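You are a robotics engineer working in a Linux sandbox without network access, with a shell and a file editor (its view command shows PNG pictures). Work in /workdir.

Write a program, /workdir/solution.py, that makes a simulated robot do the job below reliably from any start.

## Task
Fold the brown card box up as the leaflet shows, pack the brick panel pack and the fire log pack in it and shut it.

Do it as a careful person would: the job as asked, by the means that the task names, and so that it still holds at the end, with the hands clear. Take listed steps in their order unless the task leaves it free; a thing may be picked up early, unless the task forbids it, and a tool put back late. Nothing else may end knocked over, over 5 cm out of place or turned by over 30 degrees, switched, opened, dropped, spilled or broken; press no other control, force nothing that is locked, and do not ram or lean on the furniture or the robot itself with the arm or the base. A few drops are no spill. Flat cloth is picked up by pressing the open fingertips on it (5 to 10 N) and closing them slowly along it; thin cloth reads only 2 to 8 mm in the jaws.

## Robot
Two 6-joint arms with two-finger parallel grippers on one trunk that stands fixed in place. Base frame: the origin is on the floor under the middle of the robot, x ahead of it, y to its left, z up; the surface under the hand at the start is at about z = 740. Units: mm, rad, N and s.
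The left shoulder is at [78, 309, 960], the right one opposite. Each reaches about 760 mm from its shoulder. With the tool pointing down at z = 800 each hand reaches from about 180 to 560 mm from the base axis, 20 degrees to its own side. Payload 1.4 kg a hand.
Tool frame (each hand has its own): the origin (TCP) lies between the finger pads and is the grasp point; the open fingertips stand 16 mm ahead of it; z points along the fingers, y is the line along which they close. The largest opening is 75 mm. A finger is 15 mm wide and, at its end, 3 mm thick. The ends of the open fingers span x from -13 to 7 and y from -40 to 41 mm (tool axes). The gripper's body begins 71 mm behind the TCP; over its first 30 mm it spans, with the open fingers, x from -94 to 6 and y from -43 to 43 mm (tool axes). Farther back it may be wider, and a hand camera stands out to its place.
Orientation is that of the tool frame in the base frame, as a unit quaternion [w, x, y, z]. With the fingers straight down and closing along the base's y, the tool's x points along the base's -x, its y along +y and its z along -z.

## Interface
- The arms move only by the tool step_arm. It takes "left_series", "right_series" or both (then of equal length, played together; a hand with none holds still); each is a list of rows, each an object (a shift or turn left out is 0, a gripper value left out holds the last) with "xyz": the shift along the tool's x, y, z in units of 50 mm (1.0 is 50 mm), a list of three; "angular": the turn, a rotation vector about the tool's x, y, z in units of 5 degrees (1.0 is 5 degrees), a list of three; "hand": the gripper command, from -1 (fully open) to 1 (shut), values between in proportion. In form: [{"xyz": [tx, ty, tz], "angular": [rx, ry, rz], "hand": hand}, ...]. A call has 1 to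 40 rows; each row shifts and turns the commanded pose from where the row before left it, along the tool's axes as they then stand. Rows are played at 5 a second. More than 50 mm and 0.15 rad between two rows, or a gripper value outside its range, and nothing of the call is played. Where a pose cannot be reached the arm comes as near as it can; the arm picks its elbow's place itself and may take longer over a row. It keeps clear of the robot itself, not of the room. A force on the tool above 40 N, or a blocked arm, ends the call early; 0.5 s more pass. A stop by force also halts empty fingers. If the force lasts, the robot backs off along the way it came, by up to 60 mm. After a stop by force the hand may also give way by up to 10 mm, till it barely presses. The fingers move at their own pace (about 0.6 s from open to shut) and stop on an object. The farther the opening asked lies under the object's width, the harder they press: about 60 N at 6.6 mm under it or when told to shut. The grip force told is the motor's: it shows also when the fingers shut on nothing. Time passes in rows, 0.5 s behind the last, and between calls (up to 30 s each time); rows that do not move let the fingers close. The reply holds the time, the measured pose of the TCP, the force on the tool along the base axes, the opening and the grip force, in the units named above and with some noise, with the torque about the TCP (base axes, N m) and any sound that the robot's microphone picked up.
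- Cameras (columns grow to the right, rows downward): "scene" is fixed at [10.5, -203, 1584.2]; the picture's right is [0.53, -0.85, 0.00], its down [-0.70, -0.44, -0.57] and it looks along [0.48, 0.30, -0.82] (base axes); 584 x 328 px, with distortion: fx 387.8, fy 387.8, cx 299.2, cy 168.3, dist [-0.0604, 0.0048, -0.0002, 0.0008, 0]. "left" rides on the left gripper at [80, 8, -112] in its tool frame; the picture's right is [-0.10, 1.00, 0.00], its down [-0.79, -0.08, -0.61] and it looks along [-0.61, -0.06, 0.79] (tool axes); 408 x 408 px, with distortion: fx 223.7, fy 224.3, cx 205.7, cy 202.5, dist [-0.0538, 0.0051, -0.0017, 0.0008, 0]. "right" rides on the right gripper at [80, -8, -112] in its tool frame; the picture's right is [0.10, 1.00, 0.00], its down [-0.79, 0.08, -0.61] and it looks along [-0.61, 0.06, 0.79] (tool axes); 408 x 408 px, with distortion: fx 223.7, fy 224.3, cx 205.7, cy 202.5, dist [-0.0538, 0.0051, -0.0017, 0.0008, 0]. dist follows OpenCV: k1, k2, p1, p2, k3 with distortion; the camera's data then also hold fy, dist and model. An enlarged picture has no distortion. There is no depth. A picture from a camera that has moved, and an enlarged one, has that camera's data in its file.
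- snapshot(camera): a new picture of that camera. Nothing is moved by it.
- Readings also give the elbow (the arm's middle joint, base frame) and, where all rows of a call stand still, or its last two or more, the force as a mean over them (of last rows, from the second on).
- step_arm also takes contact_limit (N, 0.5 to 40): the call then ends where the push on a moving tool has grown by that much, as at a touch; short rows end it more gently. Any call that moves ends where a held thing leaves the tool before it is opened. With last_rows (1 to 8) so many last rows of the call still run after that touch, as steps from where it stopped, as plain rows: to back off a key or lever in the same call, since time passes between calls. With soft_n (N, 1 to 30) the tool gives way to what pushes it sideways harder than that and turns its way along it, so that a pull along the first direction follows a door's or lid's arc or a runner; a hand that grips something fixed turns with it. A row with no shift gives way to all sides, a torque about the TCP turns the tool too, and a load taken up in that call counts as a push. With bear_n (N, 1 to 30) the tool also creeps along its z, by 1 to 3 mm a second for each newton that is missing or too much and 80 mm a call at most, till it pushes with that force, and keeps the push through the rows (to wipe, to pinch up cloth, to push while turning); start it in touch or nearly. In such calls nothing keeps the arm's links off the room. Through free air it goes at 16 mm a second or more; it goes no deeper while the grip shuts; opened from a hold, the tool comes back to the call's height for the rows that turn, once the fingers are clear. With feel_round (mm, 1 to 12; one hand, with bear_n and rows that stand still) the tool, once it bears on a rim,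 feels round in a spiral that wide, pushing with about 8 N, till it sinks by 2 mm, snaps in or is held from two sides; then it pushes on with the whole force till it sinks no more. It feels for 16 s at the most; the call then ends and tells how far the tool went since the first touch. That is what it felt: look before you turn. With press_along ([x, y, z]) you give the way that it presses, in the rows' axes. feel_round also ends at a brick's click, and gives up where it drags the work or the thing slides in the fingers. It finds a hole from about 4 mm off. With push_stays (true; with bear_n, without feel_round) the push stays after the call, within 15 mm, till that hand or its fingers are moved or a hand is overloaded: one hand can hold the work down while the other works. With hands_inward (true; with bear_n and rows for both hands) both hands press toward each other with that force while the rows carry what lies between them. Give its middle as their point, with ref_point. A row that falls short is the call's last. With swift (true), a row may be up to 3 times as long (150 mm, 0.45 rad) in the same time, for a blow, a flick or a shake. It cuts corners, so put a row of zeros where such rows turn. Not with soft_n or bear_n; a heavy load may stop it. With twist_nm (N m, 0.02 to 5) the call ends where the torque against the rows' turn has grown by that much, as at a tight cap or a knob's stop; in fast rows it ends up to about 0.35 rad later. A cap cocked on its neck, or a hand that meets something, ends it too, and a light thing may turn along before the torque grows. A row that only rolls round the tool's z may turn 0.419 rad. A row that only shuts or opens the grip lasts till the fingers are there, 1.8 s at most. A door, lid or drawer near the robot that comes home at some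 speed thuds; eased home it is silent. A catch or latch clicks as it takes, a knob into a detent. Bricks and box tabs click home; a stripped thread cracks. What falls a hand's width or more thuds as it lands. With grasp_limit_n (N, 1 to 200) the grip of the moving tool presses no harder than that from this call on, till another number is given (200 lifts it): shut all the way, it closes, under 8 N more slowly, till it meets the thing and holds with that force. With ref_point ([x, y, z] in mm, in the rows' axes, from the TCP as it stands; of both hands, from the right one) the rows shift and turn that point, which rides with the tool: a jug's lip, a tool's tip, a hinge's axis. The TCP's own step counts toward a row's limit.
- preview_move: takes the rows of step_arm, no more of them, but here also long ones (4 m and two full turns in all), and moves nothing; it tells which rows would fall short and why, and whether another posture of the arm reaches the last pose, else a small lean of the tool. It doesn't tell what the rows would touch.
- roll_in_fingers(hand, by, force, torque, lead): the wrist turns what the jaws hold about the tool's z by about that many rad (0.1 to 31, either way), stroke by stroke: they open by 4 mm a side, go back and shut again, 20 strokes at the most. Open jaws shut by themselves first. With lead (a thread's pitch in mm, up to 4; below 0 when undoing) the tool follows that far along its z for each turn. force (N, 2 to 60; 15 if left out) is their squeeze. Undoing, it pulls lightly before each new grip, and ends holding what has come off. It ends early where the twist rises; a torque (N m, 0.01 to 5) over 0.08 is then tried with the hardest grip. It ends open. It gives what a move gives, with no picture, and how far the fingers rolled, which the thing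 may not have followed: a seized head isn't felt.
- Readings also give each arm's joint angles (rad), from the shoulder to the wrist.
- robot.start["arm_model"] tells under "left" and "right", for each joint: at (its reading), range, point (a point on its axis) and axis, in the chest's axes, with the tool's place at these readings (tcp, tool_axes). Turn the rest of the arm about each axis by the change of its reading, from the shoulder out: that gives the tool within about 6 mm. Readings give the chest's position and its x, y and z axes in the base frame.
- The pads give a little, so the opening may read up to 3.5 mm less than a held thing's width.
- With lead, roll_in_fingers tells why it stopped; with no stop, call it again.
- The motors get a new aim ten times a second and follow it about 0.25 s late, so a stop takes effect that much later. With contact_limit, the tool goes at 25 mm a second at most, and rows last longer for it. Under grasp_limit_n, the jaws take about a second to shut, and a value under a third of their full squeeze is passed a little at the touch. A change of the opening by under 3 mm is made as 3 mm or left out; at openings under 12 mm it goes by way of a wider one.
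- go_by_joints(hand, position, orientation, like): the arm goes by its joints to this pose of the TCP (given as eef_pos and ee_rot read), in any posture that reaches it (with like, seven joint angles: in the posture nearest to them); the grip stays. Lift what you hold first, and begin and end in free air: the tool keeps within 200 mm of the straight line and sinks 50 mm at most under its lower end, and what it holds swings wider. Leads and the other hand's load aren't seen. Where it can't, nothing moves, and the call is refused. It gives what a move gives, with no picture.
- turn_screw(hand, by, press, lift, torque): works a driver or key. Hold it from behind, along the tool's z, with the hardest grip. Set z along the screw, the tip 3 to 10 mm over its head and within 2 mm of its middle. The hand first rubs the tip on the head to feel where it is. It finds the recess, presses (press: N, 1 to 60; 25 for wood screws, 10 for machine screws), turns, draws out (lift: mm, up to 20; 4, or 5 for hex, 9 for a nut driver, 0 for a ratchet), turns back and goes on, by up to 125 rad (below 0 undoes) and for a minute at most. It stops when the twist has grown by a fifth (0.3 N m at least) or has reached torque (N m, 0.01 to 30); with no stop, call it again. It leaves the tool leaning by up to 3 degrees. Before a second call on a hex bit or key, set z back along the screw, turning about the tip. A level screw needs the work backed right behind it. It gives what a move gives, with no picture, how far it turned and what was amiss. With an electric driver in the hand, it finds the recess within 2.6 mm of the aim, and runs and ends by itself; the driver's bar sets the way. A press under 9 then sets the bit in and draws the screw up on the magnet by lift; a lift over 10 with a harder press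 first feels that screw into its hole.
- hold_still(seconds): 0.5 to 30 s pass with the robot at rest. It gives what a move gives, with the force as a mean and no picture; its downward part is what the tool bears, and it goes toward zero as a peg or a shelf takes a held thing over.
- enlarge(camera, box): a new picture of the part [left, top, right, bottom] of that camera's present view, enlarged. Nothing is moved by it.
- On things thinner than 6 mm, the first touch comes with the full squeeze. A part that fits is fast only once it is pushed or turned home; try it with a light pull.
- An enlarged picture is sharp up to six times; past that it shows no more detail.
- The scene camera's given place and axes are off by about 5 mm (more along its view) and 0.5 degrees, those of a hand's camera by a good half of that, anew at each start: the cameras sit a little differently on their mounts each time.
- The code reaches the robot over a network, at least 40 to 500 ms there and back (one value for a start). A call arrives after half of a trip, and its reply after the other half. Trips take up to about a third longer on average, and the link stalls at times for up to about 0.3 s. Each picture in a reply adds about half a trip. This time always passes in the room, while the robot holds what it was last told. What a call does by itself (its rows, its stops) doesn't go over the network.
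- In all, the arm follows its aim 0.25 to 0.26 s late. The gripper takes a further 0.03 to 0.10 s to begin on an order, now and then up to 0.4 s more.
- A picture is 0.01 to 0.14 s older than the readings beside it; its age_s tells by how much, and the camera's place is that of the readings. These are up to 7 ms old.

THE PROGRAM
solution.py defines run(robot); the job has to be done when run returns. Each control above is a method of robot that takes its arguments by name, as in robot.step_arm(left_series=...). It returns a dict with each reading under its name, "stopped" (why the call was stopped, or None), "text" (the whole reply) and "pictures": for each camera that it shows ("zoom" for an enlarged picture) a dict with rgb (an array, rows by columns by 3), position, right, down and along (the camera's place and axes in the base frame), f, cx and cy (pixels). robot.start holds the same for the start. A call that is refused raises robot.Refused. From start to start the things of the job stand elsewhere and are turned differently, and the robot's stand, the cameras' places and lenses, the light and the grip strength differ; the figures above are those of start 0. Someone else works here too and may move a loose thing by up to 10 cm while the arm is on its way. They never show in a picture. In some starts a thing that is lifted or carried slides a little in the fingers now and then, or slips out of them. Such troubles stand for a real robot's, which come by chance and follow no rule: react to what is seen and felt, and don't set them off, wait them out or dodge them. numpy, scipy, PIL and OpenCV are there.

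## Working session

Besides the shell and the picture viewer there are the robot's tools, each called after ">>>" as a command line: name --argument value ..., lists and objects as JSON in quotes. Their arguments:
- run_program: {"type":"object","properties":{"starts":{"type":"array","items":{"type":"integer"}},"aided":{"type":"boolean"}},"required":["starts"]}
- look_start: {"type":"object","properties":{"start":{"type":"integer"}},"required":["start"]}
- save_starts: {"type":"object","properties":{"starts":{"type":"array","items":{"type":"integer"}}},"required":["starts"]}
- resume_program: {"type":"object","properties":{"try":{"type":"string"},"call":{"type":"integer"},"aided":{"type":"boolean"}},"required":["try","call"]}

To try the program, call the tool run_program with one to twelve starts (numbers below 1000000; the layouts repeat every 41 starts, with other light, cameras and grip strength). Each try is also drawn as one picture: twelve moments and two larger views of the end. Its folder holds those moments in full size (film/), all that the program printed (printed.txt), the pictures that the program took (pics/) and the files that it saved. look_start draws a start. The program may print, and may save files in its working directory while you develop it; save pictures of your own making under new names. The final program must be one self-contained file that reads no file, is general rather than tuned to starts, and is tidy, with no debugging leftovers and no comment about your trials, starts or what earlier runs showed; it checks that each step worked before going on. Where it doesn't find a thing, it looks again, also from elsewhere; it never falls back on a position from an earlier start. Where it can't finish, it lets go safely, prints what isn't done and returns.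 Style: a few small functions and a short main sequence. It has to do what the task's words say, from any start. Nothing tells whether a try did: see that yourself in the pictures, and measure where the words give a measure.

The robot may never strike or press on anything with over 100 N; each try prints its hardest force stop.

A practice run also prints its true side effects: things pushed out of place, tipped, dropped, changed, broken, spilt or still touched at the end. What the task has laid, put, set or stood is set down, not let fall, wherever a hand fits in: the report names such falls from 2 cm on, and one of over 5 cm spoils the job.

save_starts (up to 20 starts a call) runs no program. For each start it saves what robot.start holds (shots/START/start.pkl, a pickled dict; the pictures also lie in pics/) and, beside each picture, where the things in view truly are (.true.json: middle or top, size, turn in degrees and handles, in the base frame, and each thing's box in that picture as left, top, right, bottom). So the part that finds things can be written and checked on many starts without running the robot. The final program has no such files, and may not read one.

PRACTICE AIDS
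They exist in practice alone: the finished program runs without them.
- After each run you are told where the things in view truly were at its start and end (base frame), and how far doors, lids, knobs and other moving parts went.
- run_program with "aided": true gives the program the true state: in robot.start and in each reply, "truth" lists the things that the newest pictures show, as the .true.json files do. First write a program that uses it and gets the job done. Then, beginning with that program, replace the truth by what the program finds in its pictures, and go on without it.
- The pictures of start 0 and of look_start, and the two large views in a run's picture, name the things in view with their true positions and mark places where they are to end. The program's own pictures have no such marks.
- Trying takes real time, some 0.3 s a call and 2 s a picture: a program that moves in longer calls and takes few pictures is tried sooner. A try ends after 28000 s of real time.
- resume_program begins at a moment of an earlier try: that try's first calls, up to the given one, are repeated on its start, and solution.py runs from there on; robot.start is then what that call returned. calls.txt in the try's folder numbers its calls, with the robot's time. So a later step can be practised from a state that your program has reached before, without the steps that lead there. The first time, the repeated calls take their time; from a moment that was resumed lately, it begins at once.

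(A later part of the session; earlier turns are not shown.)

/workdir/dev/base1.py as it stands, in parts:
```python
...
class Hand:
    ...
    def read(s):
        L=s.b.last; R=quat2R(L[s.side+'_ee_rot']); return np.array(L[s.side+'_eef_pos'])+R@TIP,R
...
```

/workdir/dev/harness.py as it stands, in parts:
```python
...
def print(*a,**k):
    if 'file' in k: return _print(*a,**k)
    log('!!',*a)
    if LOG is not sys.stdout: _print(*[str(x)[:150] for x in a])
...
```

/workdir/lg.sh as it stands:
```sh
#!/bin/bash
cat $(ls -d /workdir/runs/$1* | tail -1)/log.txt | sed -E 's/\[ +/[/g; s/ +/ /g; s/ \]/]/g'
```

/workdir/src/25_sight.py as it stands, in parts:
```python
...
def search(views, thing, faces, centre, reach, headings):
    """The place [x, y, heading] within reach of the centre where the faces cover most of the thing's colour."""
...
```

```bash
cd /workdir && for s in 0 13; do ./lg.sh 058_start$s | grep -v "^ box\|^==\|^ File\|\^\^" | sed -E 's/ (L|R)(B|F)E=[0-9-]+//g' | cut -c1-150 | head -48; echo; done
```

```text
 calib v2 12 0.64 d[-0. 0. -0.] 
 > calibrate #74 box(400,26;24) 
 edge v3 224.0
 > survey #89 box(400,26;24) 
 pack v4 bric True 0.37 [437. -188. -82.] d[10. -1. -2.]
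 pack v5 fire True 0.27 [567. -209. -74.] d[3. -3.5 -1.]
 map v6 16068 [555. -309.]
 pack v7 bric True 0.39 [437. -188. -82.] d[8. -0.5 -0.5]
 > slide_pack brick panel pack #108 box(400,26;24) 
 pack v8 bric True 0.46 [322. -475. -133.] d[4.5 -7. 1.8]
 pack v9 fire True 0.31 [567. -209. -74.] d[2. -2.5 2.]
 > slide_pack fire log pack #127 box(400,26;24) 
 pack v10 fire False 0.13 [325. -380. -74.]
 > drag #143 box(390,-5;1) 
 calib v14 12 0.77 d[0. 0.1 -0.] 
 > calibrate #225 box(390,-5;1) 
 > lift #242 box(390,-5;1) RS=7
 > fold_side right #253 box(390,-5;1) RS=6
 > lift #277 box(389,-4;1) RS=67
 > fold_side right #286 box(389,-4;1) RS=81
 > lift #305 box(389,-4;1) LS=7 RS=81
 > fold_side left #312 box(389,-4;1) LS=9 RS=81
 > lift #332 box(388,-4;1) LS=73 RS=81
 > fold_side left #343 box(388,-4;1) LS=80 RS=81
 > fold_ear left back #370 box(388,-5;1) LS=80 RS=81
 > fold_ear right back #396 box(387,-5;1) LS=80 RS=81
 > fold_ear right front #422 box(386,-5;1) back=-1 LS=80 lid=1 RS=81
 > fold_ear left front #446 box(384,-5;1) back=-2 LS=80 lid=1 RS=81
 > shift #467 box(372,-68;90) LS=80 RS=81
 > lift #488 box(372,-68;90) front=53 inner=10 LS=80 RS=81 top=11
 > lift_front #489 box(372,-68;90) front=22 LS=80 RS=81
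 > roll_front #517 box(371,-58;90) front=90 inner=68 LS=90 RS=90 top=93
 > lock_front #528 box(368,-79;90 tilt9) back=2 front=83 inner=58 LS=87 lid=2 RS=87 top=62
 > roll_front #556 box(373,-12;91) front=30 inner=41 LS=80 RS=80 top=43
 > lock_front #563 box(369,3;90) front=16 inner=37 LS=80 RS=80 top=49
 > shift #585 box(368,-70;90) front=17 inner=37 LS=80 RS=81 top=49
 > roll_front #614 box(376,-13;90) front=21 inner=45 LS=79 RS=81 top=50
 > lock_front #621 box(375,-8;90) front=14 inner=48 LS=79 RS=81 top=42
 > shift #641 box(369,-69;90) front=14 inner=48 LS=79 RS=81 top=42
 > roll_front #669 box(373,-13;92) front=21 inner=45 LS=79 RS=81 top=50
 > lock_front #676 box(375,-7;90) front=13 inner=48 LS=79 RS=81 top=42
 > shift #696 box(369,-70;90) front=14 inner=48 LS=79 RS=81 top=42
 > roll_front #724 box(369,-68;90) front=13 inner=37 LS=79 RS=80 top=41
 > lock_front #732 box(373,-68;90) front=13 inner=37 LS=79 RS=81 top=42
 > roll_front #758 box(372,-66;90) front=13 inner=37 LS=79 RS=76 top=41
 > lock_front #765 box(377,-68;91) front=13 inner=37 LS=79 RS=81 top=42
ion.py", line 1473, in run
 try: experiment(c)

 calib v2 9 0.64 d[-0. -0. 0.1] 
 > calibrate #55 box(416,214;-22) 
 edge v3 364.0
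 > survey #70 box(416,214;-22) 
 pack v4 bric True 0.31 [484. -58. 139.] d[7. 7. -1.]
 pack v5 fire False 0.15 None
 map v6 27334 [555. -158.]
 pack v7 bric True 0.37 [484. -58. 139.] d[2. 1. -0.2]
 > slide_pack brick panel pack #90 box(416,214;-22) 
 pack v8 bric True 0.45 [335. -376. 93.] d[-1.5 -2.5 -0.8]
 pack v9 fire True 0.29 [728. 72. 9.] d[1. -2.5 0.]
 > slide_pack fire log pack #104 box(409,217;-24) 
 pack v10 fire False 0.18 [666.8 37.9 9.]
 pack v11 fire True 0.27 [673. 41. 4.] d[-6. -1. -4.]
 > slide_pack fire log pack #118 box(400,221;-27) 
 pack v12 fire False 0.11 [325. -280. 4.]
 > drag #139 box(381,86;-3) 
 calib v16 11 0.66 d[-0.2 -0.1 -0.1] 
 > calibrate #209 box(381,86;-3) 
 > lift #225 box(381,86;-3) RS=10
 > fold_side right #236 box(381,86;-3) RS=10
 > lift #254 box(381,86;-3) RS=75
 > fold_side right #264 box(381,87;-3) RS=80
 > lift #285 box(380,87;-3) LS=6 RS=80
 > fold_side left #295 box(380,87;-3) LS=6 RS=80
 > lift #315 box(380,86;-3) LS=74 RS=80
 > fold_side left #326 box(380,86;-3) LS=80 RS=80
 > fold_ear left back #353 box(379,86;-3) LS=80 RS=80
 > fold_ear right back #378 box(379,86;-3) LS=80 RS=80
 #393 776s go<fold_ear R[-90.8 -86.5 56.] e[-0.8 0.7 25.6] w60.0 right hand out of reach, approached as far as the arm can: row 2 (row 2: the arm woul
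 > fold_ear right front #393 box(378,87;-3) LS=80 RS=80
!! a move was stopped: out of reach
 #397 782s let_go R[-90.4 -85.6 55.4] e[0. 0. 0.] w60.0 right hand out of reach, approached as far as the arm can: row 1 (row 1: the arm would meet th
!! a move was stopped: out of reach
 #411 811s go<fold_ear R[-94.7 -88. 57.3] e[-4.7 -0.8 27.] w60.0 right hand out of reach, approached as far as the arm can: row 1 (row 1: the arm woul
 > fold_ear right front #411 box(380,88;-3) LS=80 RS=80
!! a move was stopped: out of reach
 #415 817s let_go R[-94. -85.6 56.7] e[0. 0. 0.] w60.0 right hand out of reach, approached as far as the arm can: row 1 (row 1: the arm would meet the
!! a move was stopped: out of reach
 #428 844s go<fold_ear R[-96.3 -87.2 56.3] e[-6.3 -0. 26.] w60.0 right hand out of reach, approached as far as the arm can: row 1 (row 1: the arm woul
 > fold_ear right front #428 box(383,89;-3) LS=80 RS=80
!! a move was stopped: out of reach
 #432 850s let_go R[-96.5 -85.9 56.] e[0. 0. 0.] w60.0 right hand out of reach, approached as far as the arm can: row 1 (row 1: the arm would meet the
!! a move was stopped: out of reach
 > shift #454 box(387,74;0) LS=79 RS=80
 #476 945s rise<fold_ear R[-59.4 -51.7 69.8] e[1.6 -2.1 -15.2] w29.5 right hand out of reach, approached as far as the arm can: row 4 (row 4: the arm 
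 > fold_ear right front #476 box(387,74;0) back=-2 front=1 LS=79 lid=1 RS=80
!! a move was stopped: out of reach
```

```bash
cd /workdir && cat > lifts.sh <<'E'
#!/bin/bash
# per lift: tip error e after each call, and the angles at the end
for d in runs/$1*; do echo $d; python3 - $d <<'P'
import sys,re
L=open(sys.argv[1]+'/moves.txt').read().split('\n'); cur=[]
for l in L:
    w=l.split()
    if len(w)>2 and w[2].startswith('lift<'):
        m=re.search(r' ([LR])\[([^\]]*)\] e\[([^\]]*)\]',l); cur.append((w[0],m.group(1),m.group(2),m.group(3),w[2],l))
    elif cur:
        a=re.findall(r'(LS|RS|LW|RW|tuck|front)=(\d+)',cur[-1][5]); b=dict(re.findall(r'(LS|RS|LW|RW|tuck|front)=(\d+)',cur[0][5]))
        print(cur[0][0],cur[0][1],cur[0][4].split('<')[-1],' '.join('('+' '.join(c[2].split()[(0 if 'front' in c[4] or 'tuck' in c[4] else 1)::(2 if 'front' in c[4] or 'tuck' in c[4] else 1)])+')' for c in cur),[f'{k}={v}' for k,v in a if b.get(k)!=v]); cur=[]
P
done
E
chmod +x lifts.sh; ./lifts.sh 058
```

```text
runs/058_start0
#238 R fold_side (-116.7 3.2) (-106.4 4.7) (-106.8 3.2) (-104.7 4.9) (-54. 44.4) ['RS=7']
#273 R fold_side (-116.8 5.1) (-105.2 6.9) (-107.6 5.4) (-104.9 6.5) (-73.5 45.) ['RS=67']
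#301 L fold_side (116.6 3.6) (106.6 5.3) (107.9 3.6) (105.7 5.3) (52.1 49.9) ['LS=7']
#328 L fold_side (116.8 4.6) (104.9 6.3) (106.5 5.6) (103.3 6.4) (69. 46.9) ['LS=73']
#484 R lift_front (-159.3 5.) (-150.2 5.9) (-150.9 4.7) (-150.7 4.8) (-91.5 95.5) ['front=53']
runs/058_start13
#221 R fold_side (-114.5 2.6) (-104.5 5.) (-105.7 2.9) (-103. 6.1) (-50.2 47.) ['RS=10']
#250 R fold_side (-117.3 4.6) (-103.7 7.8) (-104.8 5.1) (-102.5 7.5) (-66. 50.1) ['RS=75']
#281 L fold_side (117.1 3.2) (105.7 4.9) (107.4 3.4) (105. 3.9) (53. 47.7) ['LS=6']
#311 L fold_side (117. 4.8) (105.5 5.6) (107.3 4.9) (104.5 5.6) (69.8 48.7) ['LS=74']
#547 R lift_front (-160.1 4.5) (-148.7 6.3) (-149.9 5.5) (-149.2 6.8) (-80.9 100.2) ['front=1']
#569 R lift_front (-159. 6.8) (-150.1 7.6) (-150.5 6.5) (-149.7 7.6) (-92.2 99.1) ['front=53']
runs/058_start9
#274 R fold_side (-115.7 4.3) (-106.2 5.) (-108.1 3.6) (-105.5 4.6) (-50.8 45.6) ['RS=8']
#305 R fold_side (-117.6 5.) (-105. 6.1) (-107. 5.3) (-104. 6.5) (-67.3 43.5) ['RS=74']
#338 L fold_side (116.3 4.3) (106.7 5.5) (106.9 4.7) (105. 5.6) (51.3 49.4) ['LS=5']
#373 L fold_side (116.8 6.) (106.2 7.) (107.3 5.7) (105.4 7.3) (74. 50.5) ['LS=69']
#519 R lift_front (-159.6 5.) (-150.2 6.2) (-151.3 5.7) (-150.7 5.4) (-92.1 94.9) ['front=52']
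#616 R fold_wing (-104. 6.7) (-93.8 8.4) (-96.6 6.6) (-92.5 8.6) (-38.1 35.3) []
#652 R fold_wing (-105.4 8.7) (-93.8 10.2) (-97.7 8.4) (-93.6 9.1) (-43.6 34.6) []
#685 R fold_wing (-104.6 6.6) (-93.4 8.4) (-96.9 6.3) (-92.4 7.5) (-38.3 36.2) []
#714 R fold_wing (-104.8 7.7) (-94.2 8.6) (-96.8 8.2) (-92.7 8.9) (-41. 36.3) []
#744 R fold_wing (-104.4 6.4) (-94.2 7.8) (-96.4 6.8) (-92.5 8.6) (-42.3 32.7) []
#777 R fold_wing (-104.4 8.6) (-94.3 9.2) (-96.4 8.6) (-94.1 9.5) (-42.5 35.9) []
```

```bash
cd /workdir && grep "out of reach\|force on" runs/058_start13/moves.txt | sed -E 's/ (L|R)(B|F)E=[0-9-]+//g' | awk 'NR==1||NR==2||NR>=7' | cut -c1-520; for s in 0 9; do grep "roll_front\|lock_front" runs/058_start$s/moves.txt | sed -E 's/ (L|R)(B|F)E=[0-9-]+//g; s/ (LS|RS|lid|back)=[0-9-]+//g; s/<fold_front//; s/ [0-9]+s / /' | grep -v "settle\|travel\|rise" | sed -n 4,27p | cut -c1-140; echo; done
```

```text
#393 776s go<fold_ear R[-90.8 -86.5 56.] e[-0.8 0.7 25.6] w60.0 box(378,87;-3) LS=80 RS=80 right hand out of reach, approached as far as the arm can: row 2 (row 2: the arm would meet the robot's body; short by 12.0 mm and 0.0 rad)
#397 782s let_go R[-90.4 -85.6 55.4] e[0. 0. 0.] w60.0 box(380,88;-3) LS=80 RS=80 right hand out of reach, approached as far as the arm can: row 1 (row 1: the arm would meet the robot's body; short by 12.0 mm and 0.017 rad)
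#476 945s rise<fold_ear R[-59.4 -51.7 69.8] e[1.6 -2.1 -15.2] w29.5 box(387,74;0) back=-2 front=1 LS=79 lid=1 RS=80 right hand out of reach, approached as far as the arm can: row 4 (row 4: the arm would meet the other arm; short by 14.0 mm and 0.0 rad)
#798 1526s lock_front<fold_front R[-64.1 -3.3 12.9] e[-5.7 -3.4 -9.1] w0.1 box(393,37;98) front=14 inner=36 LS=79 RS=88 top=42 stops so far: 1, the hardest at 40 N | stopped in row 4 (right hand): the force on the tool passed its limit at 40 N (the readings are from after the stop); the commanded pose is now the measured one
#505 roll_front R[-124. -3.9 73.6] e[3.8 -3.9 2.8] w0.0 box(371,-67;90) front=51 inner=4 top=5 
#506 roll_front R[-93.5 -3.2 81.4] e[2.6 -3.2 2.] w62.3 box(371,-67;90) front=88 inner=6 top=6 
#507 roll_front R[-62.5 -2.1 68.8] e[-0.3 -2.1 1.5] w61.9 box(371,-67;90) front=93 inner=13 top=35 
#508 roll_front R[-52.2 -1.9 51.9] e[-5.8 -2. 6.8] w55.6 box(371,-67;90) front=93 inner=22 top=52 
#509 roll_front R[-56.9 -3.1 51.5] e[-0.9 -3.1 8.] w56.0 box(371,-67;90) front=90 inner=24 top=56 
#510 roll_front R[-58.4 -2.6 47.4] e[5.9 -2.6 7.] w56.0 box(371,-67;90) front=88 inner=29 top=57 
#511 roll_front R[-58.6 -2.6 41.3] e[10. -2.6 5.9] w56.0 box(371,-67;90) front=89 inner=32 top=65 
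#512 roll_front R[-65.3 -2.6 29.3] e[2.9 -2.6 -1.2] w50.0 box(371,-67;90) front=85 inner=56 top=76 
#513 roll_front R[-66.8 -2.3 24.1] e[1.9 -2.3 -2.1] w43.4 box(371,-67;90) front=88 inner=64 top=86 
#514 roll_front R[-57.4 -2.1 24.3] e[4.1 -2.1 2.5] w40.2 box(371,-67;90) front=87 inner=55 top=84 
#517 roll_front R[-49.1 -1.4 22.9] e[9.3 -1.4 -1.] w23.8 box(371,-58;90) front=90 inner=68 top=93 
#518 lock_front R[-54.2 -1.8 22.5] e[4.2 -1.8 0.5] w23.4 box(371,-66;90) front=89 inner=62 top=93 
#519 lock_front R[-55.1 -1.8 25.2] e[3.3 -1.8 3.2] w16.8 box(371,-64;90 tilt1) front=89 inner=81 top=84 
#520 lock_front R[-55.6 -2.1 21.4] e[2.8 -2.2 -0.6] w16.4 box(371,-64;90) front=89 inner=85 top=82 
#521 lock_front R[-56. -1.5 20.3] e[2.4 -1.6 -1.7] w16.4 box(371,-64;90) front=89 inner=85 top=82 
#522 lock_front R[-57. 0.6 18.8] e[1.3 0.6 -3.3] w16.4 box(371,-64;90) front=89 inner=85 top=82 
#523 lock_front R[-57. 0.6 18.8] e[1.3 0.6 -3.3] w16.4 box(371,-64;90) front=89 inner=85 top=82 
#524 lock_front R[-55.5 -1.7 13.7] e[2.9 -1.7 -8.4] w18.2 box(371,-64;90) front=89 inner=85 top=81 
#525 lock_front R[-55. -2.3 15.1] e[5.4 -2.3 -2.6] w17.5 box(371,-64;90) front=89 inner=87 top=80 
#526 lock_front R[-55.5 -1.9 17.4] e[4.9 -2. -0.2] w17.5 box(371,-64;90) front=89 inner=88 top=80 
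#527 lock_front R[-55.5 -1.8 20.] e[4.9 -1.8 2.4] w39.5 box(371,-69;90) front=87 inner=69 top=76 
#536 go<hold<roll_front L[7.4 31.4 9.6] e[1.4 -0.6 -1.4] w0.0 box(367,-64;90) front=50 inner=50 top=53 
#540 hold<roll_front L[11.8 35.7 -1.2] e[5.8 3.7 -5.2] w0.0 box(367,-64;90) front=50 inner=50 top=53 
#542 go<roll_front R[-186.5 -2.8 35.8] e[-1.5 -2.8 0.8] w0.0 box(367,-64;90) front=50 inner=50 top=53 

#541 roll_front R[-124.6 -5.7 72.8] e[3.2 -5.7 2.] w0.0 box(329,31;90) front=50 inner=5 top=5 
#542 roll_front R[-96.2 -3.9 79.8] e[-0.1 -3.9 0.4] w61.8 box(329,31;90) front=86 inner=6 top=7 
#543 roll_front R[-63.4 -3.3 66.2] e[-1.3 -3.3 -1.2] w61.8 box(329,31;90) front=93 inner=13 top=38 
#544 roll_front R[-52.6 -0.2 48.6] e[-6.2 -0.2 3.5] w55.4 box(329,32;90) front=93 inner=34 top=48 
#545 roll_front R[-58.2 -3.6 49.] e[-2.2 -3.6 5.5] w56.0 box(329,32;90) front=89 inner=34 top=51 
#546 roll_front R[-62. -3.2 43.7] e[2.4 -3.2 3.2] w56.0 box(329,31;90) front=87 inner=42 top=55 
#547 roll_front R[-60.1 -3.7 40.7] e[8.5 -3.7 5.3] w56.0 box(329,31;90) front=90 inner=44 top=55 
#548 roll_front R[-72.2 -3.7 20.7] e[-4. -3.7 -9.9] w51.5 box(329,31;90) front=88 inner=62 top=91 
#549 roll_front R[-69.5 -2.2 21.4] e[-0.8 -2.2 -4.8] w44.2 box(329,31;90) front=89 inner=64 top=93 
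#550 roll_front R[-57.1 -2.5 22.1] e[4.5 -2.5 0.3] w40.3 box(329,31;90) front=88 inner=54 top=89 
#553 roll_front R[-50.9 -4. 22.8] e[7.5 -4. -1.2] w24.0 box(331,38;90 tilt1) front=89 inner=68 top=93 
#554 lock_front R[-55.9 -2.3 19.4] e[2.5 -2.3 -2.6] w23.7 box(329,30;90) front=89 inner=64 top=93 
#555 lock_front R[-57. -3.8 23.9] e[1.4 -3.8 1.9] w14.1 box(329,32;90 tilt2) front=89 inner=97 top=74 
#556 lock_front R[-61.3 -3. 16.2] e[-2.9 -3. -5.8] w9.3 box(330,33;91) front=90 inner=103 top=78 
#557 lock_front R[-61.3 -3.6 16.1] e[-2.9 -3.6 -6.] w9.0 box(330,33;91) front=90 inner=102 top=78 
#558 lock_front R[-62.3 -1.4 14.4] e[-3.9 -1.4 -7.6] w9.0 box(330,33;91) front=90 inner=102 top=79 
#559 lock_front R[-62.3 -1.4 14.4] e[-3.9 -1.4 -7.6] w9.0 box(330,33;91) front=90 inner=100 top=80 heard: click, click
#560 lock_front R[-62.3 -1.4 14.4] e[-3.9 -1.4 -7.6] w9.0 box(330,33;91) front=90 inner=100 top=80 
#561 lock_front R[-60. -4.9 17.7] e[0.4 -5. -0.7] w9.0 box(330,33;91) front=90 inner=100 top=80 
#562 lock_front R[-61. -4.4 17.9] e[-0.6 -4.4 -0.4] w18.9 box(330,32;91) front=90 inner=99 top=80 
#563 lock_front R[-62.2 -3. 18.2] e[-1.7 -3. -0.2] w39.7 box(330,32;91) front=90 inner=99 top=80 
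```

```bash
cd /workdir && ls && wc -l src/*.py dev/*.py && cat mk.sh && cat src/00_head.py src/05_model.py src/08_hand.py
```

```text
__pycache__
dev
dry.sh
drys.sh
geo0.py
lg.sh
lifts.sh
mk.sh
off.sh
pics
runs
shots
solution.py
src
src_old1
start0
    57 src/00_head.py
    71 src/05_model.py
    31 src/08_hand.py
   212 src/10_arm.py
    68 src/20_cell.py
   192 src/25_sight.py
   102 src/28_moves.py
   126 src/30_calib.py
   196 src/40_packs.py
   280 src/50_fold.py
    77 src/90_main.py
    32 dev/base0.py
    61 dev/base1.py
    16 dev/e1.py
    10 dev/e10.py
    18 dev/e2.py
    20 dev/e3.py
    19 dev/e4.py
     5 dev/e5.py
    28 dev/e6.py
    29 dev/e7.py
    29 dev/e8.py
    35 dev/e9.py
   119 dev/fake.py
   111 dev/fake_old.py
    46 dev/flatfit.py
    18 dev/g1.py
    18 dev/g2.py
     4 dev/h1.py
    24 dev/h2.py
   133 dev/harness.py
    67 dev/harness_old.py
    21 dev/kin.py
    49 dev/model.py
    11 dev/plot.py
    34 dev/s1.py
    41 dev/s2.py
   133 dev/s3.py
    26 dev/s4.py
    47 dev/s5.py
    38 dev/s6.py
    29 dev/s7.py
    10 dev/sheet.py
     2 dev/sub.py
    16 dev/v1.py
  2711 total
#!/bin/bash
# mk.sh "box pack map" STOP [run-prefix checkpoint] ; EXTRA=file adds dev code
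cd /workdir
CK=None
if [ -n "$3" ]; then D=$(ls -d /workdir/runs/$3* | tail -1); CK="'$D/ck_$4.pkl'"; echo "$(basename $D) $(grep "checkpoint $4 " $D/log.txt)"; fi
{ cat src/*.py; echo; echo "CK=$CK; AID='$1'; STOP=${2:-99}"; cat dev/harness.py $EXTRA; } > solution.py
python3 -m py_compile solution.py
"""Fold the card box as the leaflet shows, pack the two packs and shut the lid. Units: mm, N, s; angles in degrees
unless they are joint angles or rotation vectors (rad)."""
import re

import cv2
import numpy as np
from scipy.optimize import least_squares
from scipy.spatial import cKDTree
from scipy.spatial.distance import cdist
from scipy.spatial.transform import Rotation as Rot

TABLE = 740.0
UP = np.array([0.0, 0.0, 1.0])
DOWN = np.diag([-1.0, 1.0, -1.0])       # the tool pointing straight down, its camera toward the robot
TIP = np.array([0.0, 0.0, 16.0])        # the end of the shut fingers in the tool frame


class Failed(Exception):
    """A step did not work and could not be made good."""


def vec(*values):
    return np.array(values, float)


def unit(v):
    return v / (np.linalg.norm(v, axis=-1, keepdims=True) + 1e-12)


def rmat(v):
    return cv2.Rodrigues(np.asarray(v, float))[0]


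def rvec(R):
    return Rot.from_matrix(R).as_rotvec()


def rx(angle):
    return rmat([np.radians(angle), 0, 0])


def ry(angle):
    return rmat([0, np.radians(angle), 0])


def rz(angle):
    return rmat([0, 0, np.radians(angle)])


def cosd(angle):
    return np.cos(np.radians(angle))


def sind(angle):
    return np.sin(np.radians(angle))


# ---------------------------------------------------------------- shapes

THICK = 2.8
PACKS = {'brick panel pack': (81, 48, 16), 'fire log pack': (62, 42, 17)}


def mirrored(half):
    return half + [(u, -v) for u, v in half[::-1]]


def box_panels():
    """name: (parent, a point of the crease, its axis, outline); u runs from the front wall to the lid, v to the left."""
    panels = {
        'floor': (None, (0, 0), (0, 0), mirrored([(-64, 76.5), (64, 76.5)])),
        'front': ('floor', (-64, 0), (0, 1), mirrored([(-115, 77), (-64, 77)])),
        'top': ('front', (-115, 0), (0, 1), mirrored([(-122, 73.5), (-115, 73.5)])),
        'inner': ('top', (-122, 0), (0, 1), mirrored([(-170, 24), (-173, 26.5), (-173, 57.5), (-170, 60),
                                                       (-170, 70.5), (-122, 73.5)])),
        'back': ('floor', (64, 0), (0, -1), mirrored([(64, 76.3), (115, 76.3)])),
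        'lid': ('back', (115, 0), (0, -1), mirrored([(115, 72.3), (233, 72.3)])),
        'tuck': ('lid', (233, 0), (0, -1), mirrored([(233, 66.5), (275.5, 55)]))}
    ear = [(61, 79.5), (119.4, 79.5), (119.4, 114.8), (100, 125.2), (61, 125.2)]
    wing = [(121.3, 72), (226, 72), (210, 114.3), (168, 114.3), (153, 106.2), (139.7, 97.8), (130.5, 89.8), (124.4, 81.3)]
    for s, name in ((1, 'left'), (-1, 'right')):
        panels[name + ' side'] = ('floor', (0, 76.5 * s), (s, 0), [(u, v * s) for u, v in
                                                                    [(-61, 76.5), (61, 76.5), (61, 127.3), (-61, 127.3)]])
        panels[name + ' front ear'] = (name + ' side', (-61, 0), (0, 1), [(-u, v * s) for u, v in ear])
        panels[name + ' back ear'] = (name + ' side', (61, 0), (0, -1), [(u, v * s) for u, v in ear])
        panels[name + ' wing'] = ('lid', (0, 72 * s), (s, 0), [(u, v * s) for u, v in wing])
    return panels


PANELS = box_panels()
SLOTS = [[(-59, 23.5 * s), (-54.5, 23.5 * s), (-54.5, 60 * s), (-59, 60 * s)] for s in (1, -1)]


def panel_frames(angles):
    """name: (R, t) that takes the panel from the flat blank to its place in the box frame."""
    frames = {'floor': (np.eye(3), np.zeros(3))}
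    for name, (parent, point, axis, _) in PANELS.items():
        if parent:
            (R, t), point = frames[parent], vec(*point, THICK / 2)
            turn = rmat(vec(*axis, 0) * np.radians(angles.get(name, 0)))
            frames[name] = (R @ turn, t + R @ (point - turn @ point))
    return frames


def crease(name, angles, along=0):
    """A point of the panel's crease, and the way in which the panel points when flat and when folded square."""
    parent, point, axis, _ = PANELS[name]
    R, t = panel_frames(angles)[parent]
    return R @ (vec(*point, THICK / 2) + along * np.abs(vec(*axis, 0))) + t, R @ np.cross(UP, vec(*axis, 0)), R @ UP


def project(pic, P, pose=None):
    pos, R = pose if pose is not None else cam_pose(pic)
    d = (P - pos) @ R
    z = np.maximum(d[..., 2], 1e-3)
    x, y = d[..., 0] / z, d[..., 1] / z
    if 'dist' in pic:
        k1, k2, p1, p2 = pic['dist'][:4]
        r2 = np.minimum(x * x + y * y, 4.0)
        g = 1 + k1 * r2 + k2 * r2 * r2
        x, y = x * g + 2 * p1 * x * y + p2 * (r2 + 2 * x * x), y * g + p1 * (r2 + 2 * y * y) + 2 * p2 * x * y
    return np.stack([pic['f'] * x + pic['cx'], pic.get('fy', pic['f']) * y + pic['cy']], -1)


def cam_pose(pic):
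    return np.array(pic['position']), Rot.from_matrix(np.array([pic['right'], pic['down'], pic['along']]).T).as_matrix()


def block(xs, ys, zs):
    return np.array([(x, y, z) for x in xs for y in ys for z in zs], float)


def hand_solids(opening):
    """The hand as convex pieces, in tool axes from the tip."""
    sections = [(0, -5, 3), (-26, -29, 6), (-48, -50, 15), (-65, -93, 23.5), (-82, -93, 23.5)]   # z, least x, thickness
    solids = [np.vstack([block((x, 6.5), (s * opening / 2, s * (opening / 2 + t)), (z,)) for z, x, t in pair])
              for s in (1, -1) for pair in zip(sections, sections[1:])]
    return solids + [block((-90, 7), (-44, 44), (-78, -102)), block((-93, -15), (-29, 29), (-102, -160))]


CAMERA_SOLIDS = [block((60, 108), (-30, 30), (-112, -160)), block((-20, 80), (-8, 8), (-140, -160))]


def tool(lean_x=0, lean_y=0, roll=0):
    """Tool axes: rolled from DOWN, then with the wrist leaning by so much toward x and y."""
    return rmat(np.radians(vec(-lean_y, lean_x, 0))) @ rz(roll) @ DOWN


def crosswise(*attitude):
    """Such tool axes of the room, in the frame of the box when it lies crosswise with its lid to the left."""
    return rz(-90) @ tool(*attitude)


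def foremost(R, way, y=(-3, 3)):
    """The corner of the fingers' end that lies foremost along the way, from the tip."""
    corners = block((-5, 6.5), y, (0,)) @ R.T
    return corners[np.argmax(corners @ way)]
```

```bash
cd /workdir && cat src/10_arm.py src/20_cell.py src/28_moves.py
```

```text
# ---------------------------------------------------------------- arms

JOINTS = [0, 1, 3, 4, 5, 6]
STIFFNESS = vec(80, 80, 80, 10, 10, 10) * 1000          # N mm / rad
SLACK = np.radians([0.16, 0.03, 0, 0.08, 0.12, 0.12])   # half the play between a motor and its link
DEAD_BAND = np.radians([0.5, 1.3, 0.9, 0.75, 0.8, 0.6])  # first guess of how far friction keeps a joint from its aim


class Arm:
    """One arm: its kinematics, its calibration, and rows that make up for the friction in its joints."""

    def __init__(self, cell, side, start):
        self.cell, self.side, self.sign = cell, side, 1 if side == 'left' else -1
        model, chest = start['arm_model'][side], np.array(start['chest position'])
        self.rest = np.array(model['at'])[JOINTS]
        self.limits = np.array(model['range'])[JOINTS]
        self.points = np.array(model['point'])[JOINTS] + chest
        self.axes = unit(np.array(model['axis'])[JOINTS])
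        self.rest_R = Rot.from_matrix(np.array(model['tool_axes']).T).as_matrix()
        self.rest_tip = np.array(model['tcp']) + chest + self.rest_R @ TIP
        position, R = cam_pose(start['pictures'][side])
        self.mount = self.given_mount = (self.rest_R.T @ (position - self.rest_tip), self.rest_R.T @ R)
        self.offset = np.zeros(6)                       # true joint angles less the readings
        self.base = (np.zeros(3), np.eye(3))            # how the arm's foot is truly shifted and tilted
        self.lag = np.array([-DEAD_BAND, DEAD_BAND])    # aim less reading after a move backward, forward
        self.goal = self.rest.copy()                    # where the joints are meant to be (as read)
        self.aim = self.rest.copy()                     # where they are told to be
        self.way = np.zeros(6)                          # the way in which each joint last went
        self.turned = self.rest.copy()                  # where it began to go that way
        self.load = np.zeros(6)                         # how far its aim lies beyond its goal, to push
        self.grip = 75.0

    @property
    def other(self):
        return self.cell.arms[self.sign > 0]

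    def fk(self, q):
        """Tip, tool axes, and a point and the axis of each joint."""
        R, t, points, axes = np.eye(3), np.zeros(3), [], []
        for point, axis, turn in zip(self.points, self.axes, q - self.rest):
            points.append(R @ point + t)
            axes.append(R @ axis)
            Ri = rmat(axis * turn)
            t, R = t + R @ (point - Ri @ point), R @ Ri
        return R @ self.rest_tip + t, R @ self.rest_R, np.array(points), np.array(axes)

    def truly(self, q):
        """What fk gives, for the arm as it truly stands at these readings."""
        sag = vec(0, 0.007 * np.sin(q[1]), 0, 0.013 * np.sin(q[1:4].sum()) * np.sin(q[4]), 0, 0)
        tip, R, points, axes = self.fk(q + self.offset + sag)
        foot, (shift, tilt) = self.points[0], self.base
        return foot + shift + tilt @ (tip - foot), tilt @ R, foot + shift + (points - foot) @ tilt.T, axes @ tilt.T

    def ik(self, p, R, q, margin=0.06):
        """Joint readings near q that truly put the tip at (p, R), and by how many mm they miss it."""
        low, high = self.limits[:, 0] + margin, self.limits[:, 1] - margin
        low[2] = 0.42
        for _ in range(40):
            tip, axes_now, points, axes = self.truly(q)
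            error = np.r_[p - tip, 150 * cv2.Rodrigues(R @ axes_now.T)[0].ravel()]
            if np.linalg.norm(error) < 0.05:
                break
            J = np.vstack([np.cross(axes, tip - points).T, 150 * axes.T])
            step = np.linalg.solve(J.T @ J + 30 * np.eye(6), J.T @ error)
            before, q = q, np.clip(q + step * min(1, 0.5 / np.abs(step).max()), low, high)
            if np.abs(q - before).max() < 1e-4:
                break
        return q, np.linalg.norm(error)

    def motors(self):
        return np.array(self.cell.last[self.side + '_joint angles'])[JOINTS]

    def joints(self):
        return np.clip(self.turned, self.motors() - SLACK, self.motors() + SLACK)

    def pose(self):
        return self.truly(self.joints())[:2]

    def meant(self):
        return self.truly(self.goal)[:2]

    def camera(self, q):
        tip, R = self.truly(q)[:2]
        return tip + R @ self.mount[0], R @ self.mount[1]

    def line(self, poses, pace, tolerance=3):
        """Joint goals along straight lines through the poses, pace mm apart."""
        (p0, R0), q, goals = self.meant(), self.goal, []
        for p, R in poses:
            R = R0 if R is None else R
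            turn = rvec(R0.T @ R)
            n = int(max(1, np.ceil(np.linalg.norm(p - p0) / pace), np.ceil(np.linalg.norm(turn) / min(0.1, pace / 150))))
            for s in np.arange(1, n + 1) / n:
                q, miss = self.ik(p0 + (p - p0) * s, R0 @ rmat(turn * s), q)
                if miss > tolerance:
                    raise Failed(f'the {self.side} arm cannot reach {np.round(p)}')
                goals.append(q)
            p0, R0 = p, R
        return goals

    def sweep(self, q, pace=35):
        """Joint goals on the straight way in joint space to q, easing out."""
        poses = [self.fk(self.goal + (q - self.goal) * s)[:2] for s in np.linspace(0, 1, 9)]
        length = max(max(np.linalg.norm(b[0] - a[0]) / pace, np.linalg.norm(rvec(a[1].T @ b[1])) / 0.1)
                     for a, b in zip(poses, poses[1:])) * 8
        shares = np.arange(1, int(length) + 2) / (int(length) + 1)
        shares = np.r_[shares[:-1], 1 - shares[0] / 3, 1]
        return [self.goal + (q - self.goal) * s for s in shares]

    def command(self, aim, grip):
        """The rows of step_arm that take the commanded pose to these joint angles."""
        start, (p0, R0), (p1, R1) = self.aim, self.fk(self.aim)[:2], self.fk(aim)[:2]
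        count, rows = 1 + int(max(np.linalg.norm(p1 - p0) / 46, np.linalg.norm(rvec(R0.T @ R1)) / 0.14)), []
        for share in np.arange(1, count + 1) / count:
            p1, R1 = self.fk(start + (aim - start) * share)[:2]
            rows.append({'xyz': list(R0.T @ (p1 - R1 @ TIP - p0 + R0 @ TIP) / 50), 'angular': list(np.degrees(rvec(R0.T @ R1)) / 5)})
            p0, R0 = p1, R1
        self.aim = aim
        if grip is not None:
            rows[0]['hand'] = 1 - grip / 37.5
        return rows

    def rows(self, goals, push=None):
        """Rows that take the joints through the goals, led by the friction's lag, pushing with the force `push`."""
        rows = []
        for q in goals:
            tip, _, points, axes = self.truly(q)
            load = np.zeros(6) if push is None else np.cross(axes, tip - points) @ push / STIFFNESS
            step, strain = q - self.goal, load - self.load
            way = np.where(np.abs(step) > 4e-4, np.sign(step), np.where(np.abs(strain) > 2e-3, np.sign(strain), self.way))
            self.turned, self.way, self.load = np.where(way != self.way, self.goal, self.turned), way, load
            lead = load + self.lag.mean(0) + way * (self.lag[1] - self.lag[0]) / 2
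            rows.append([np.clip(q + lead, self.limits[:, 0] + 0.02, self.limits[:, 1] - 0.02), None])
            self.goal = q
        return rows

    def run(self, goals, push=None, grip=None, rest=1):
        self.cell.play({self: self.with_grip(self.rows(goals, push), grip)}, rest)

    def clasp(self, force):
        """Shut the fingers with that force; tells the opening."""
        self.cell.play({self: self.with_grip([], 0)}, rest=7, grasp_limit_n=force)
        return self.cell.last[self.side + '_gripper_width']

    def with_grip(self, rows, grip=None):
        if grip is not None:
            rows = rows or [[self.aim, None]]
            rows[0][1] = self.grip = float(np.clip(grip, 0, 75))
        return rows

    def learn(self):
        """After a move through free air: note how far each joint lags its aim."""
        lag = self.aim - self.joints()
        for j in np.flatnonzero(self.way):
            k = int(self.way[j] > 0)
            guess = self.way[j] * DEAD_BAND[j]
            self.lag[k, j] += 0.7 * (np.clip(lag[j], guess - 0.02, guess + 0.02) - self.lag[k, j])

    def settle(self, tolerance=1.2, tries=4):
        """In free air: nudge the joints till the tip is where it is meant to be."""
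        goal = self.goal
        for _ in range(tries):
            self.learn()
            if np.linalg.norm(self.pose()[0] - self.meant()[0]) < tolerance:
                break
            now = self.joints()
            self.goal = np.where(np.abs(goal - now) > 0.0015, now, goal)
            self.run([goal], rest=2)

    def move(self, *poses, pace=12, push=None, grip=None, settle=False):
        self.run(self.line(poses, pace), push, grip)
        if settle:
            self.settle()

    def travel(self, p, R, grip=None, settle=True):
        q, miss = min((self.ik(p, R, seed) for seed in (self.goal, self.rest)), key=lambda found: max(found[1], 0.5))
        if miss > 3:
            raise Failed(f'the {self.side} arm cannot reach {np.round(p)}')
        self.run(self.sweep(q), grip=grip, rest=2)
        if settle:
            self.settle()

    def reaches(self, poses):
        q = self.rest
        for p, R in poses:
            q, miss = self.ik(p, R, q, margin=0.16)
            if miss > 0.5:
                return False
        return True

    def rows_through(self, steps, pace):
        """Rows through the steps (position, axes, force[, opening]) of the box frame."""
        cell, rows = self.cell, []
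        for p, R, push, *grip in steps:
            goals = self.line([(cell.at(*p), None if R is None else cell.turn @ R)], pace)
            rows += self.with_grip(self.rows(goals, cell.turn @ push), *grip)
        return rows

    def follow(self, steps, pace=12, rest=1):
        self.cell.play({self: self.rows_through(steps, pace)}, rest)

    def insist(self, way, force, most):
        """Push harder along the way till the tip is where it is meant to be; tells how far short it stays."""
        (tip, _, points, axes), way = self.truly(self.goal), self.cell.turn @ way
        give = np.sum((np.cross(axes, tip - points) @ way) ** 2 / STIFFNESS)
        while (short := (tip - self.pose()[0]) @ way) > 1.5 and force < most:
            force = min(most, force + max(0.5, short / give))
            self.run([self.goal], push=way * force, rest=2)
        return short



class Cell:
    """The robot with both arms, its last readings, and what is known of the things on the table."""

    def __init__(self, robot):
        self.robot, self.last = robot, robot.start
        self.left, self.right = Arm(self, 'left', robot.start), Arm(self, 'right', robot.start)
        self.arms = (self.left, self.right)
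        self.origin, self.turn = vec(450, 0, TABLE), np.eye(3)   # the box frame, till the box is found
        self.angles = dict.fromkeys(PANELS, 0.0)
        self.packs = {}                                          # name: [x, y, heading]
        self.obstacles = np.zeros((0, 3))
        self.middle = 0.0                                        # y of the place where the box is folded
        self.white = {}                                          # camera: the colour of the table
        self.sessions = []                                       # the calibration's looks at the blank
        self.clicks = 0

    def play(self, series, rest=1, **options):
        """Play each arm's [aim, opening] together. What slides out between the fingers is no reason to stop."""
        count = max(map(len, series.values())) + rest
        series = {arm: rows + [[rows[-1][0], None]] * (count - len(rows)) for arm, rows in series.items()}
        done = 0
        while done < count:
            calls, ends, aims = {arm.side + '_series': [] for arm in series}, [], [arm.aim for arm in series]
            while done + len(ends) < count and max(ends, default=0) < 36:
                parts = [arm.command(*rows[done + len(ends)]) for arm, rows in series.items()]
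                for rows, part in zip(calls.values(), parts):
                    rows += part + [{'xyz': [0, 0, 0]}] * (max(map(len, parts)) - len(part))
                ends.append(len(rows))
            try:
                self.last = self.robot.step_arm(**calls, **options)
            except self.robot.Refused as refusal:
                for arm, aim in zip(series, aims):
                    arm.aim, arm.goal = aim, arm.motors()
                raise Failed(f'a move was refused: {refusal}')
            self.clicks += self.last['text'].count('click')
            stop = self.last['stopped'] or ('out of reach' if 'out of reach' in self.last['text'] else '')
            if stop:
                for arm in series:
                    arm.aim = arm.motors()
                if 'left the tool' not in stop:
                    for arm in series:
                        arm.goal = arm.aim
                    raise Failed('a move was stopped: ' + stop)
                ends = [end for end in ends if end < int(re.search(r'row (\d+)', stop).group(1))]
            done += len(ends)

    def wait(self, seconds):
        self.last = self.robot.hold_still(seconds=seconds)

    def at(self, *p):
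        return self.origin + self.turn @ vec(*p)

    def local(self, p):
        return (p - self.origin) @ self.turn

    @property
    def heading(self):
        return np.degrees(np.arctan2(self.turn[1, 0], self.turn[0, 0]))

    @property
    def place(self):
        return vec(*self.origin[:2], self.heading)

    @place.setter
    def place(self, place):
        self.origin, self.turn = vec(*place[:2], TABLE), rz(place[2])


# ---------------------------------------------------------------- getting about

def room(arm, q, opening):
    """How far hand and forearm are from what stands on the table, from the table and from the robot itself."""
    tip, R, joints, _ = arm.truly(q)
    solids = hand_solids(opening) + CAMERA_SOLIDS
    low, high = (np.array([end(solid, 0) for solid in solids])[:, None] for end in (np.min, np.max))

    def gap(points):
        local = (points - tip) @ R
        return np.linalg.norm(np.maximum(np.maximum(low - local, local - high), 0), axis=-1).min(initial=999)

    corners = np.vstack(solids)
    corners = corners[corners[:, 2] < -55] @ R.T + tip
    near = arm.cell.obstacles[np.linalg.norm(arm.cell.obstacles - joints[4], axis=1) < 300]
    forearm = cdist(np.linspace(joints[2], joints[4], 16), near).min(initial=999) - 44
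    upper_arm = gap(np.r_[np.linspace(joints[1], joints[2], 8), np.linspace(joints[1], joints[1] - 130 * UP, 5)]) - 82
    stand = np.hypot(np.maximum(corners[:, 0] - 148, 0), np.maximum(corners[:, 2] - 828, 0)).min() - 26
    return min(gap(near), forearm, upper_arm, stand, corners[:, 2].min() - TABLE + 5)


def within_reach(arm, R, *points):
    """These tool axes, leaning toward the arm's foot as far as it takes to reach all the points (box frame)."""
    cell = arm.cell
    back = unit((cell.local(arm.points[0]) - points[0]) * [1, 1, 0])
    for lean in range(0, 45, 3):
        leaning = rmat(np.cross(UP, back) * np.radians(lean)) @ R
        if arm.reaches([(cell.at(*p - 12 * back), cell.turn @ leaning) for p in points]):
            return leaning
    raise Failed(f'the {arm.side} arm cannot reach the box at {np.round(points[0])}')


def rise(arm, height):
    """Straight up to that height, or as nearly so as the arm can."""
    p = arm.meant()[0]
    if (left := TABLE + height - p[2]) > 1:
        arm.run(arm.line([(p + UP * min(10, left), None), (p + UP * left, None)], 20, tolerance=np.inf))


def go(arm, p, R, height, grip=0):
    """Up to that height, over, and down to the point p of the box frame."""
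    cell = arm.cell
    rise(arm, height)
    arm.travel(cell.at(*p[:2], height), cell.turn @ R, grip=grip, settle=False)
    arm.move((cell.at(*p), None), pace=20, settle=True)


def hold(arm, u, v, R, height=75, force=20):
    """Press the shut fingers on the card."""
    R = within_reach(arm, R, vec(u, v, 0), vec(u, v, height))
    p = vec(u, v, THICK - foremost(R, -UP)[2])
    go(arm, p + 7 * UP, R, height)
    arm.follow([(p, None, -UP * f) for f in (1, force / 2, force)], pace=4)


def post(arm, x, y, azimuth, lean, height=285):
    """Go high above the table, with the camera looking toward the azimuth."""
    p, leaning = vec(x, y, TABLE + height), [rz(azimuth) @ tool(-lean - more) for more in range(0, 30, 2)]
    if np.linalg.norm(arm.meant()[0] - p) < 1 and arm.grip == 75:
        return
    rise(arm, 95)
    arm.travel(p, next((R for R in leaning if arm.reaches([(p, R)])), leaning[-1]), grip=75, settle=False)


def away(arm):
    s = arm.sign
    post(arm, 310, s * (max(s * arm.cell.middle, s * arm.cell.origin[1] - 20) + 250), -25 * s, 21)


def peer(arm):
    arm.cell.wait(0.6)
    return View(arm.cell, arm)


def overview(cell, aside=0):
    """Both hands' views of the place where the box is folded."""
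    for arm in sorted(cell.arms, key=lambda arm: -arm.meant()[0][2]):
        post(arm, 310, cell.middle + aside + 170 * arm.sign, -45 * arm.sign, 21)
    cell.wait(0.6)
    return [View(cell, arm) for arm in cell.arms]


def look(cell, names=()):
    """See where the box is and how far the named panels are folded."""
    for aside in (0, 50, -50):
        if locate_box(cell, overview(cell, aside), names) > 0.6:
            return
    raise Failed('the box is not to be seen')


def let_go(cell):
    """Take the load off both hands, open them and lift them clear."""
    for arm in cell.arms:
        try:
            arm.goal = arm.joints()
            arm.run([arm.goal], rest=2)
            arm.run([arm.goal], grip=min(75, cell.last[arm.side + '_gripper_width'] + 16), rest=3)
            rise(arm, 130)
        except Failed as trouble:
            print(trouble)
```

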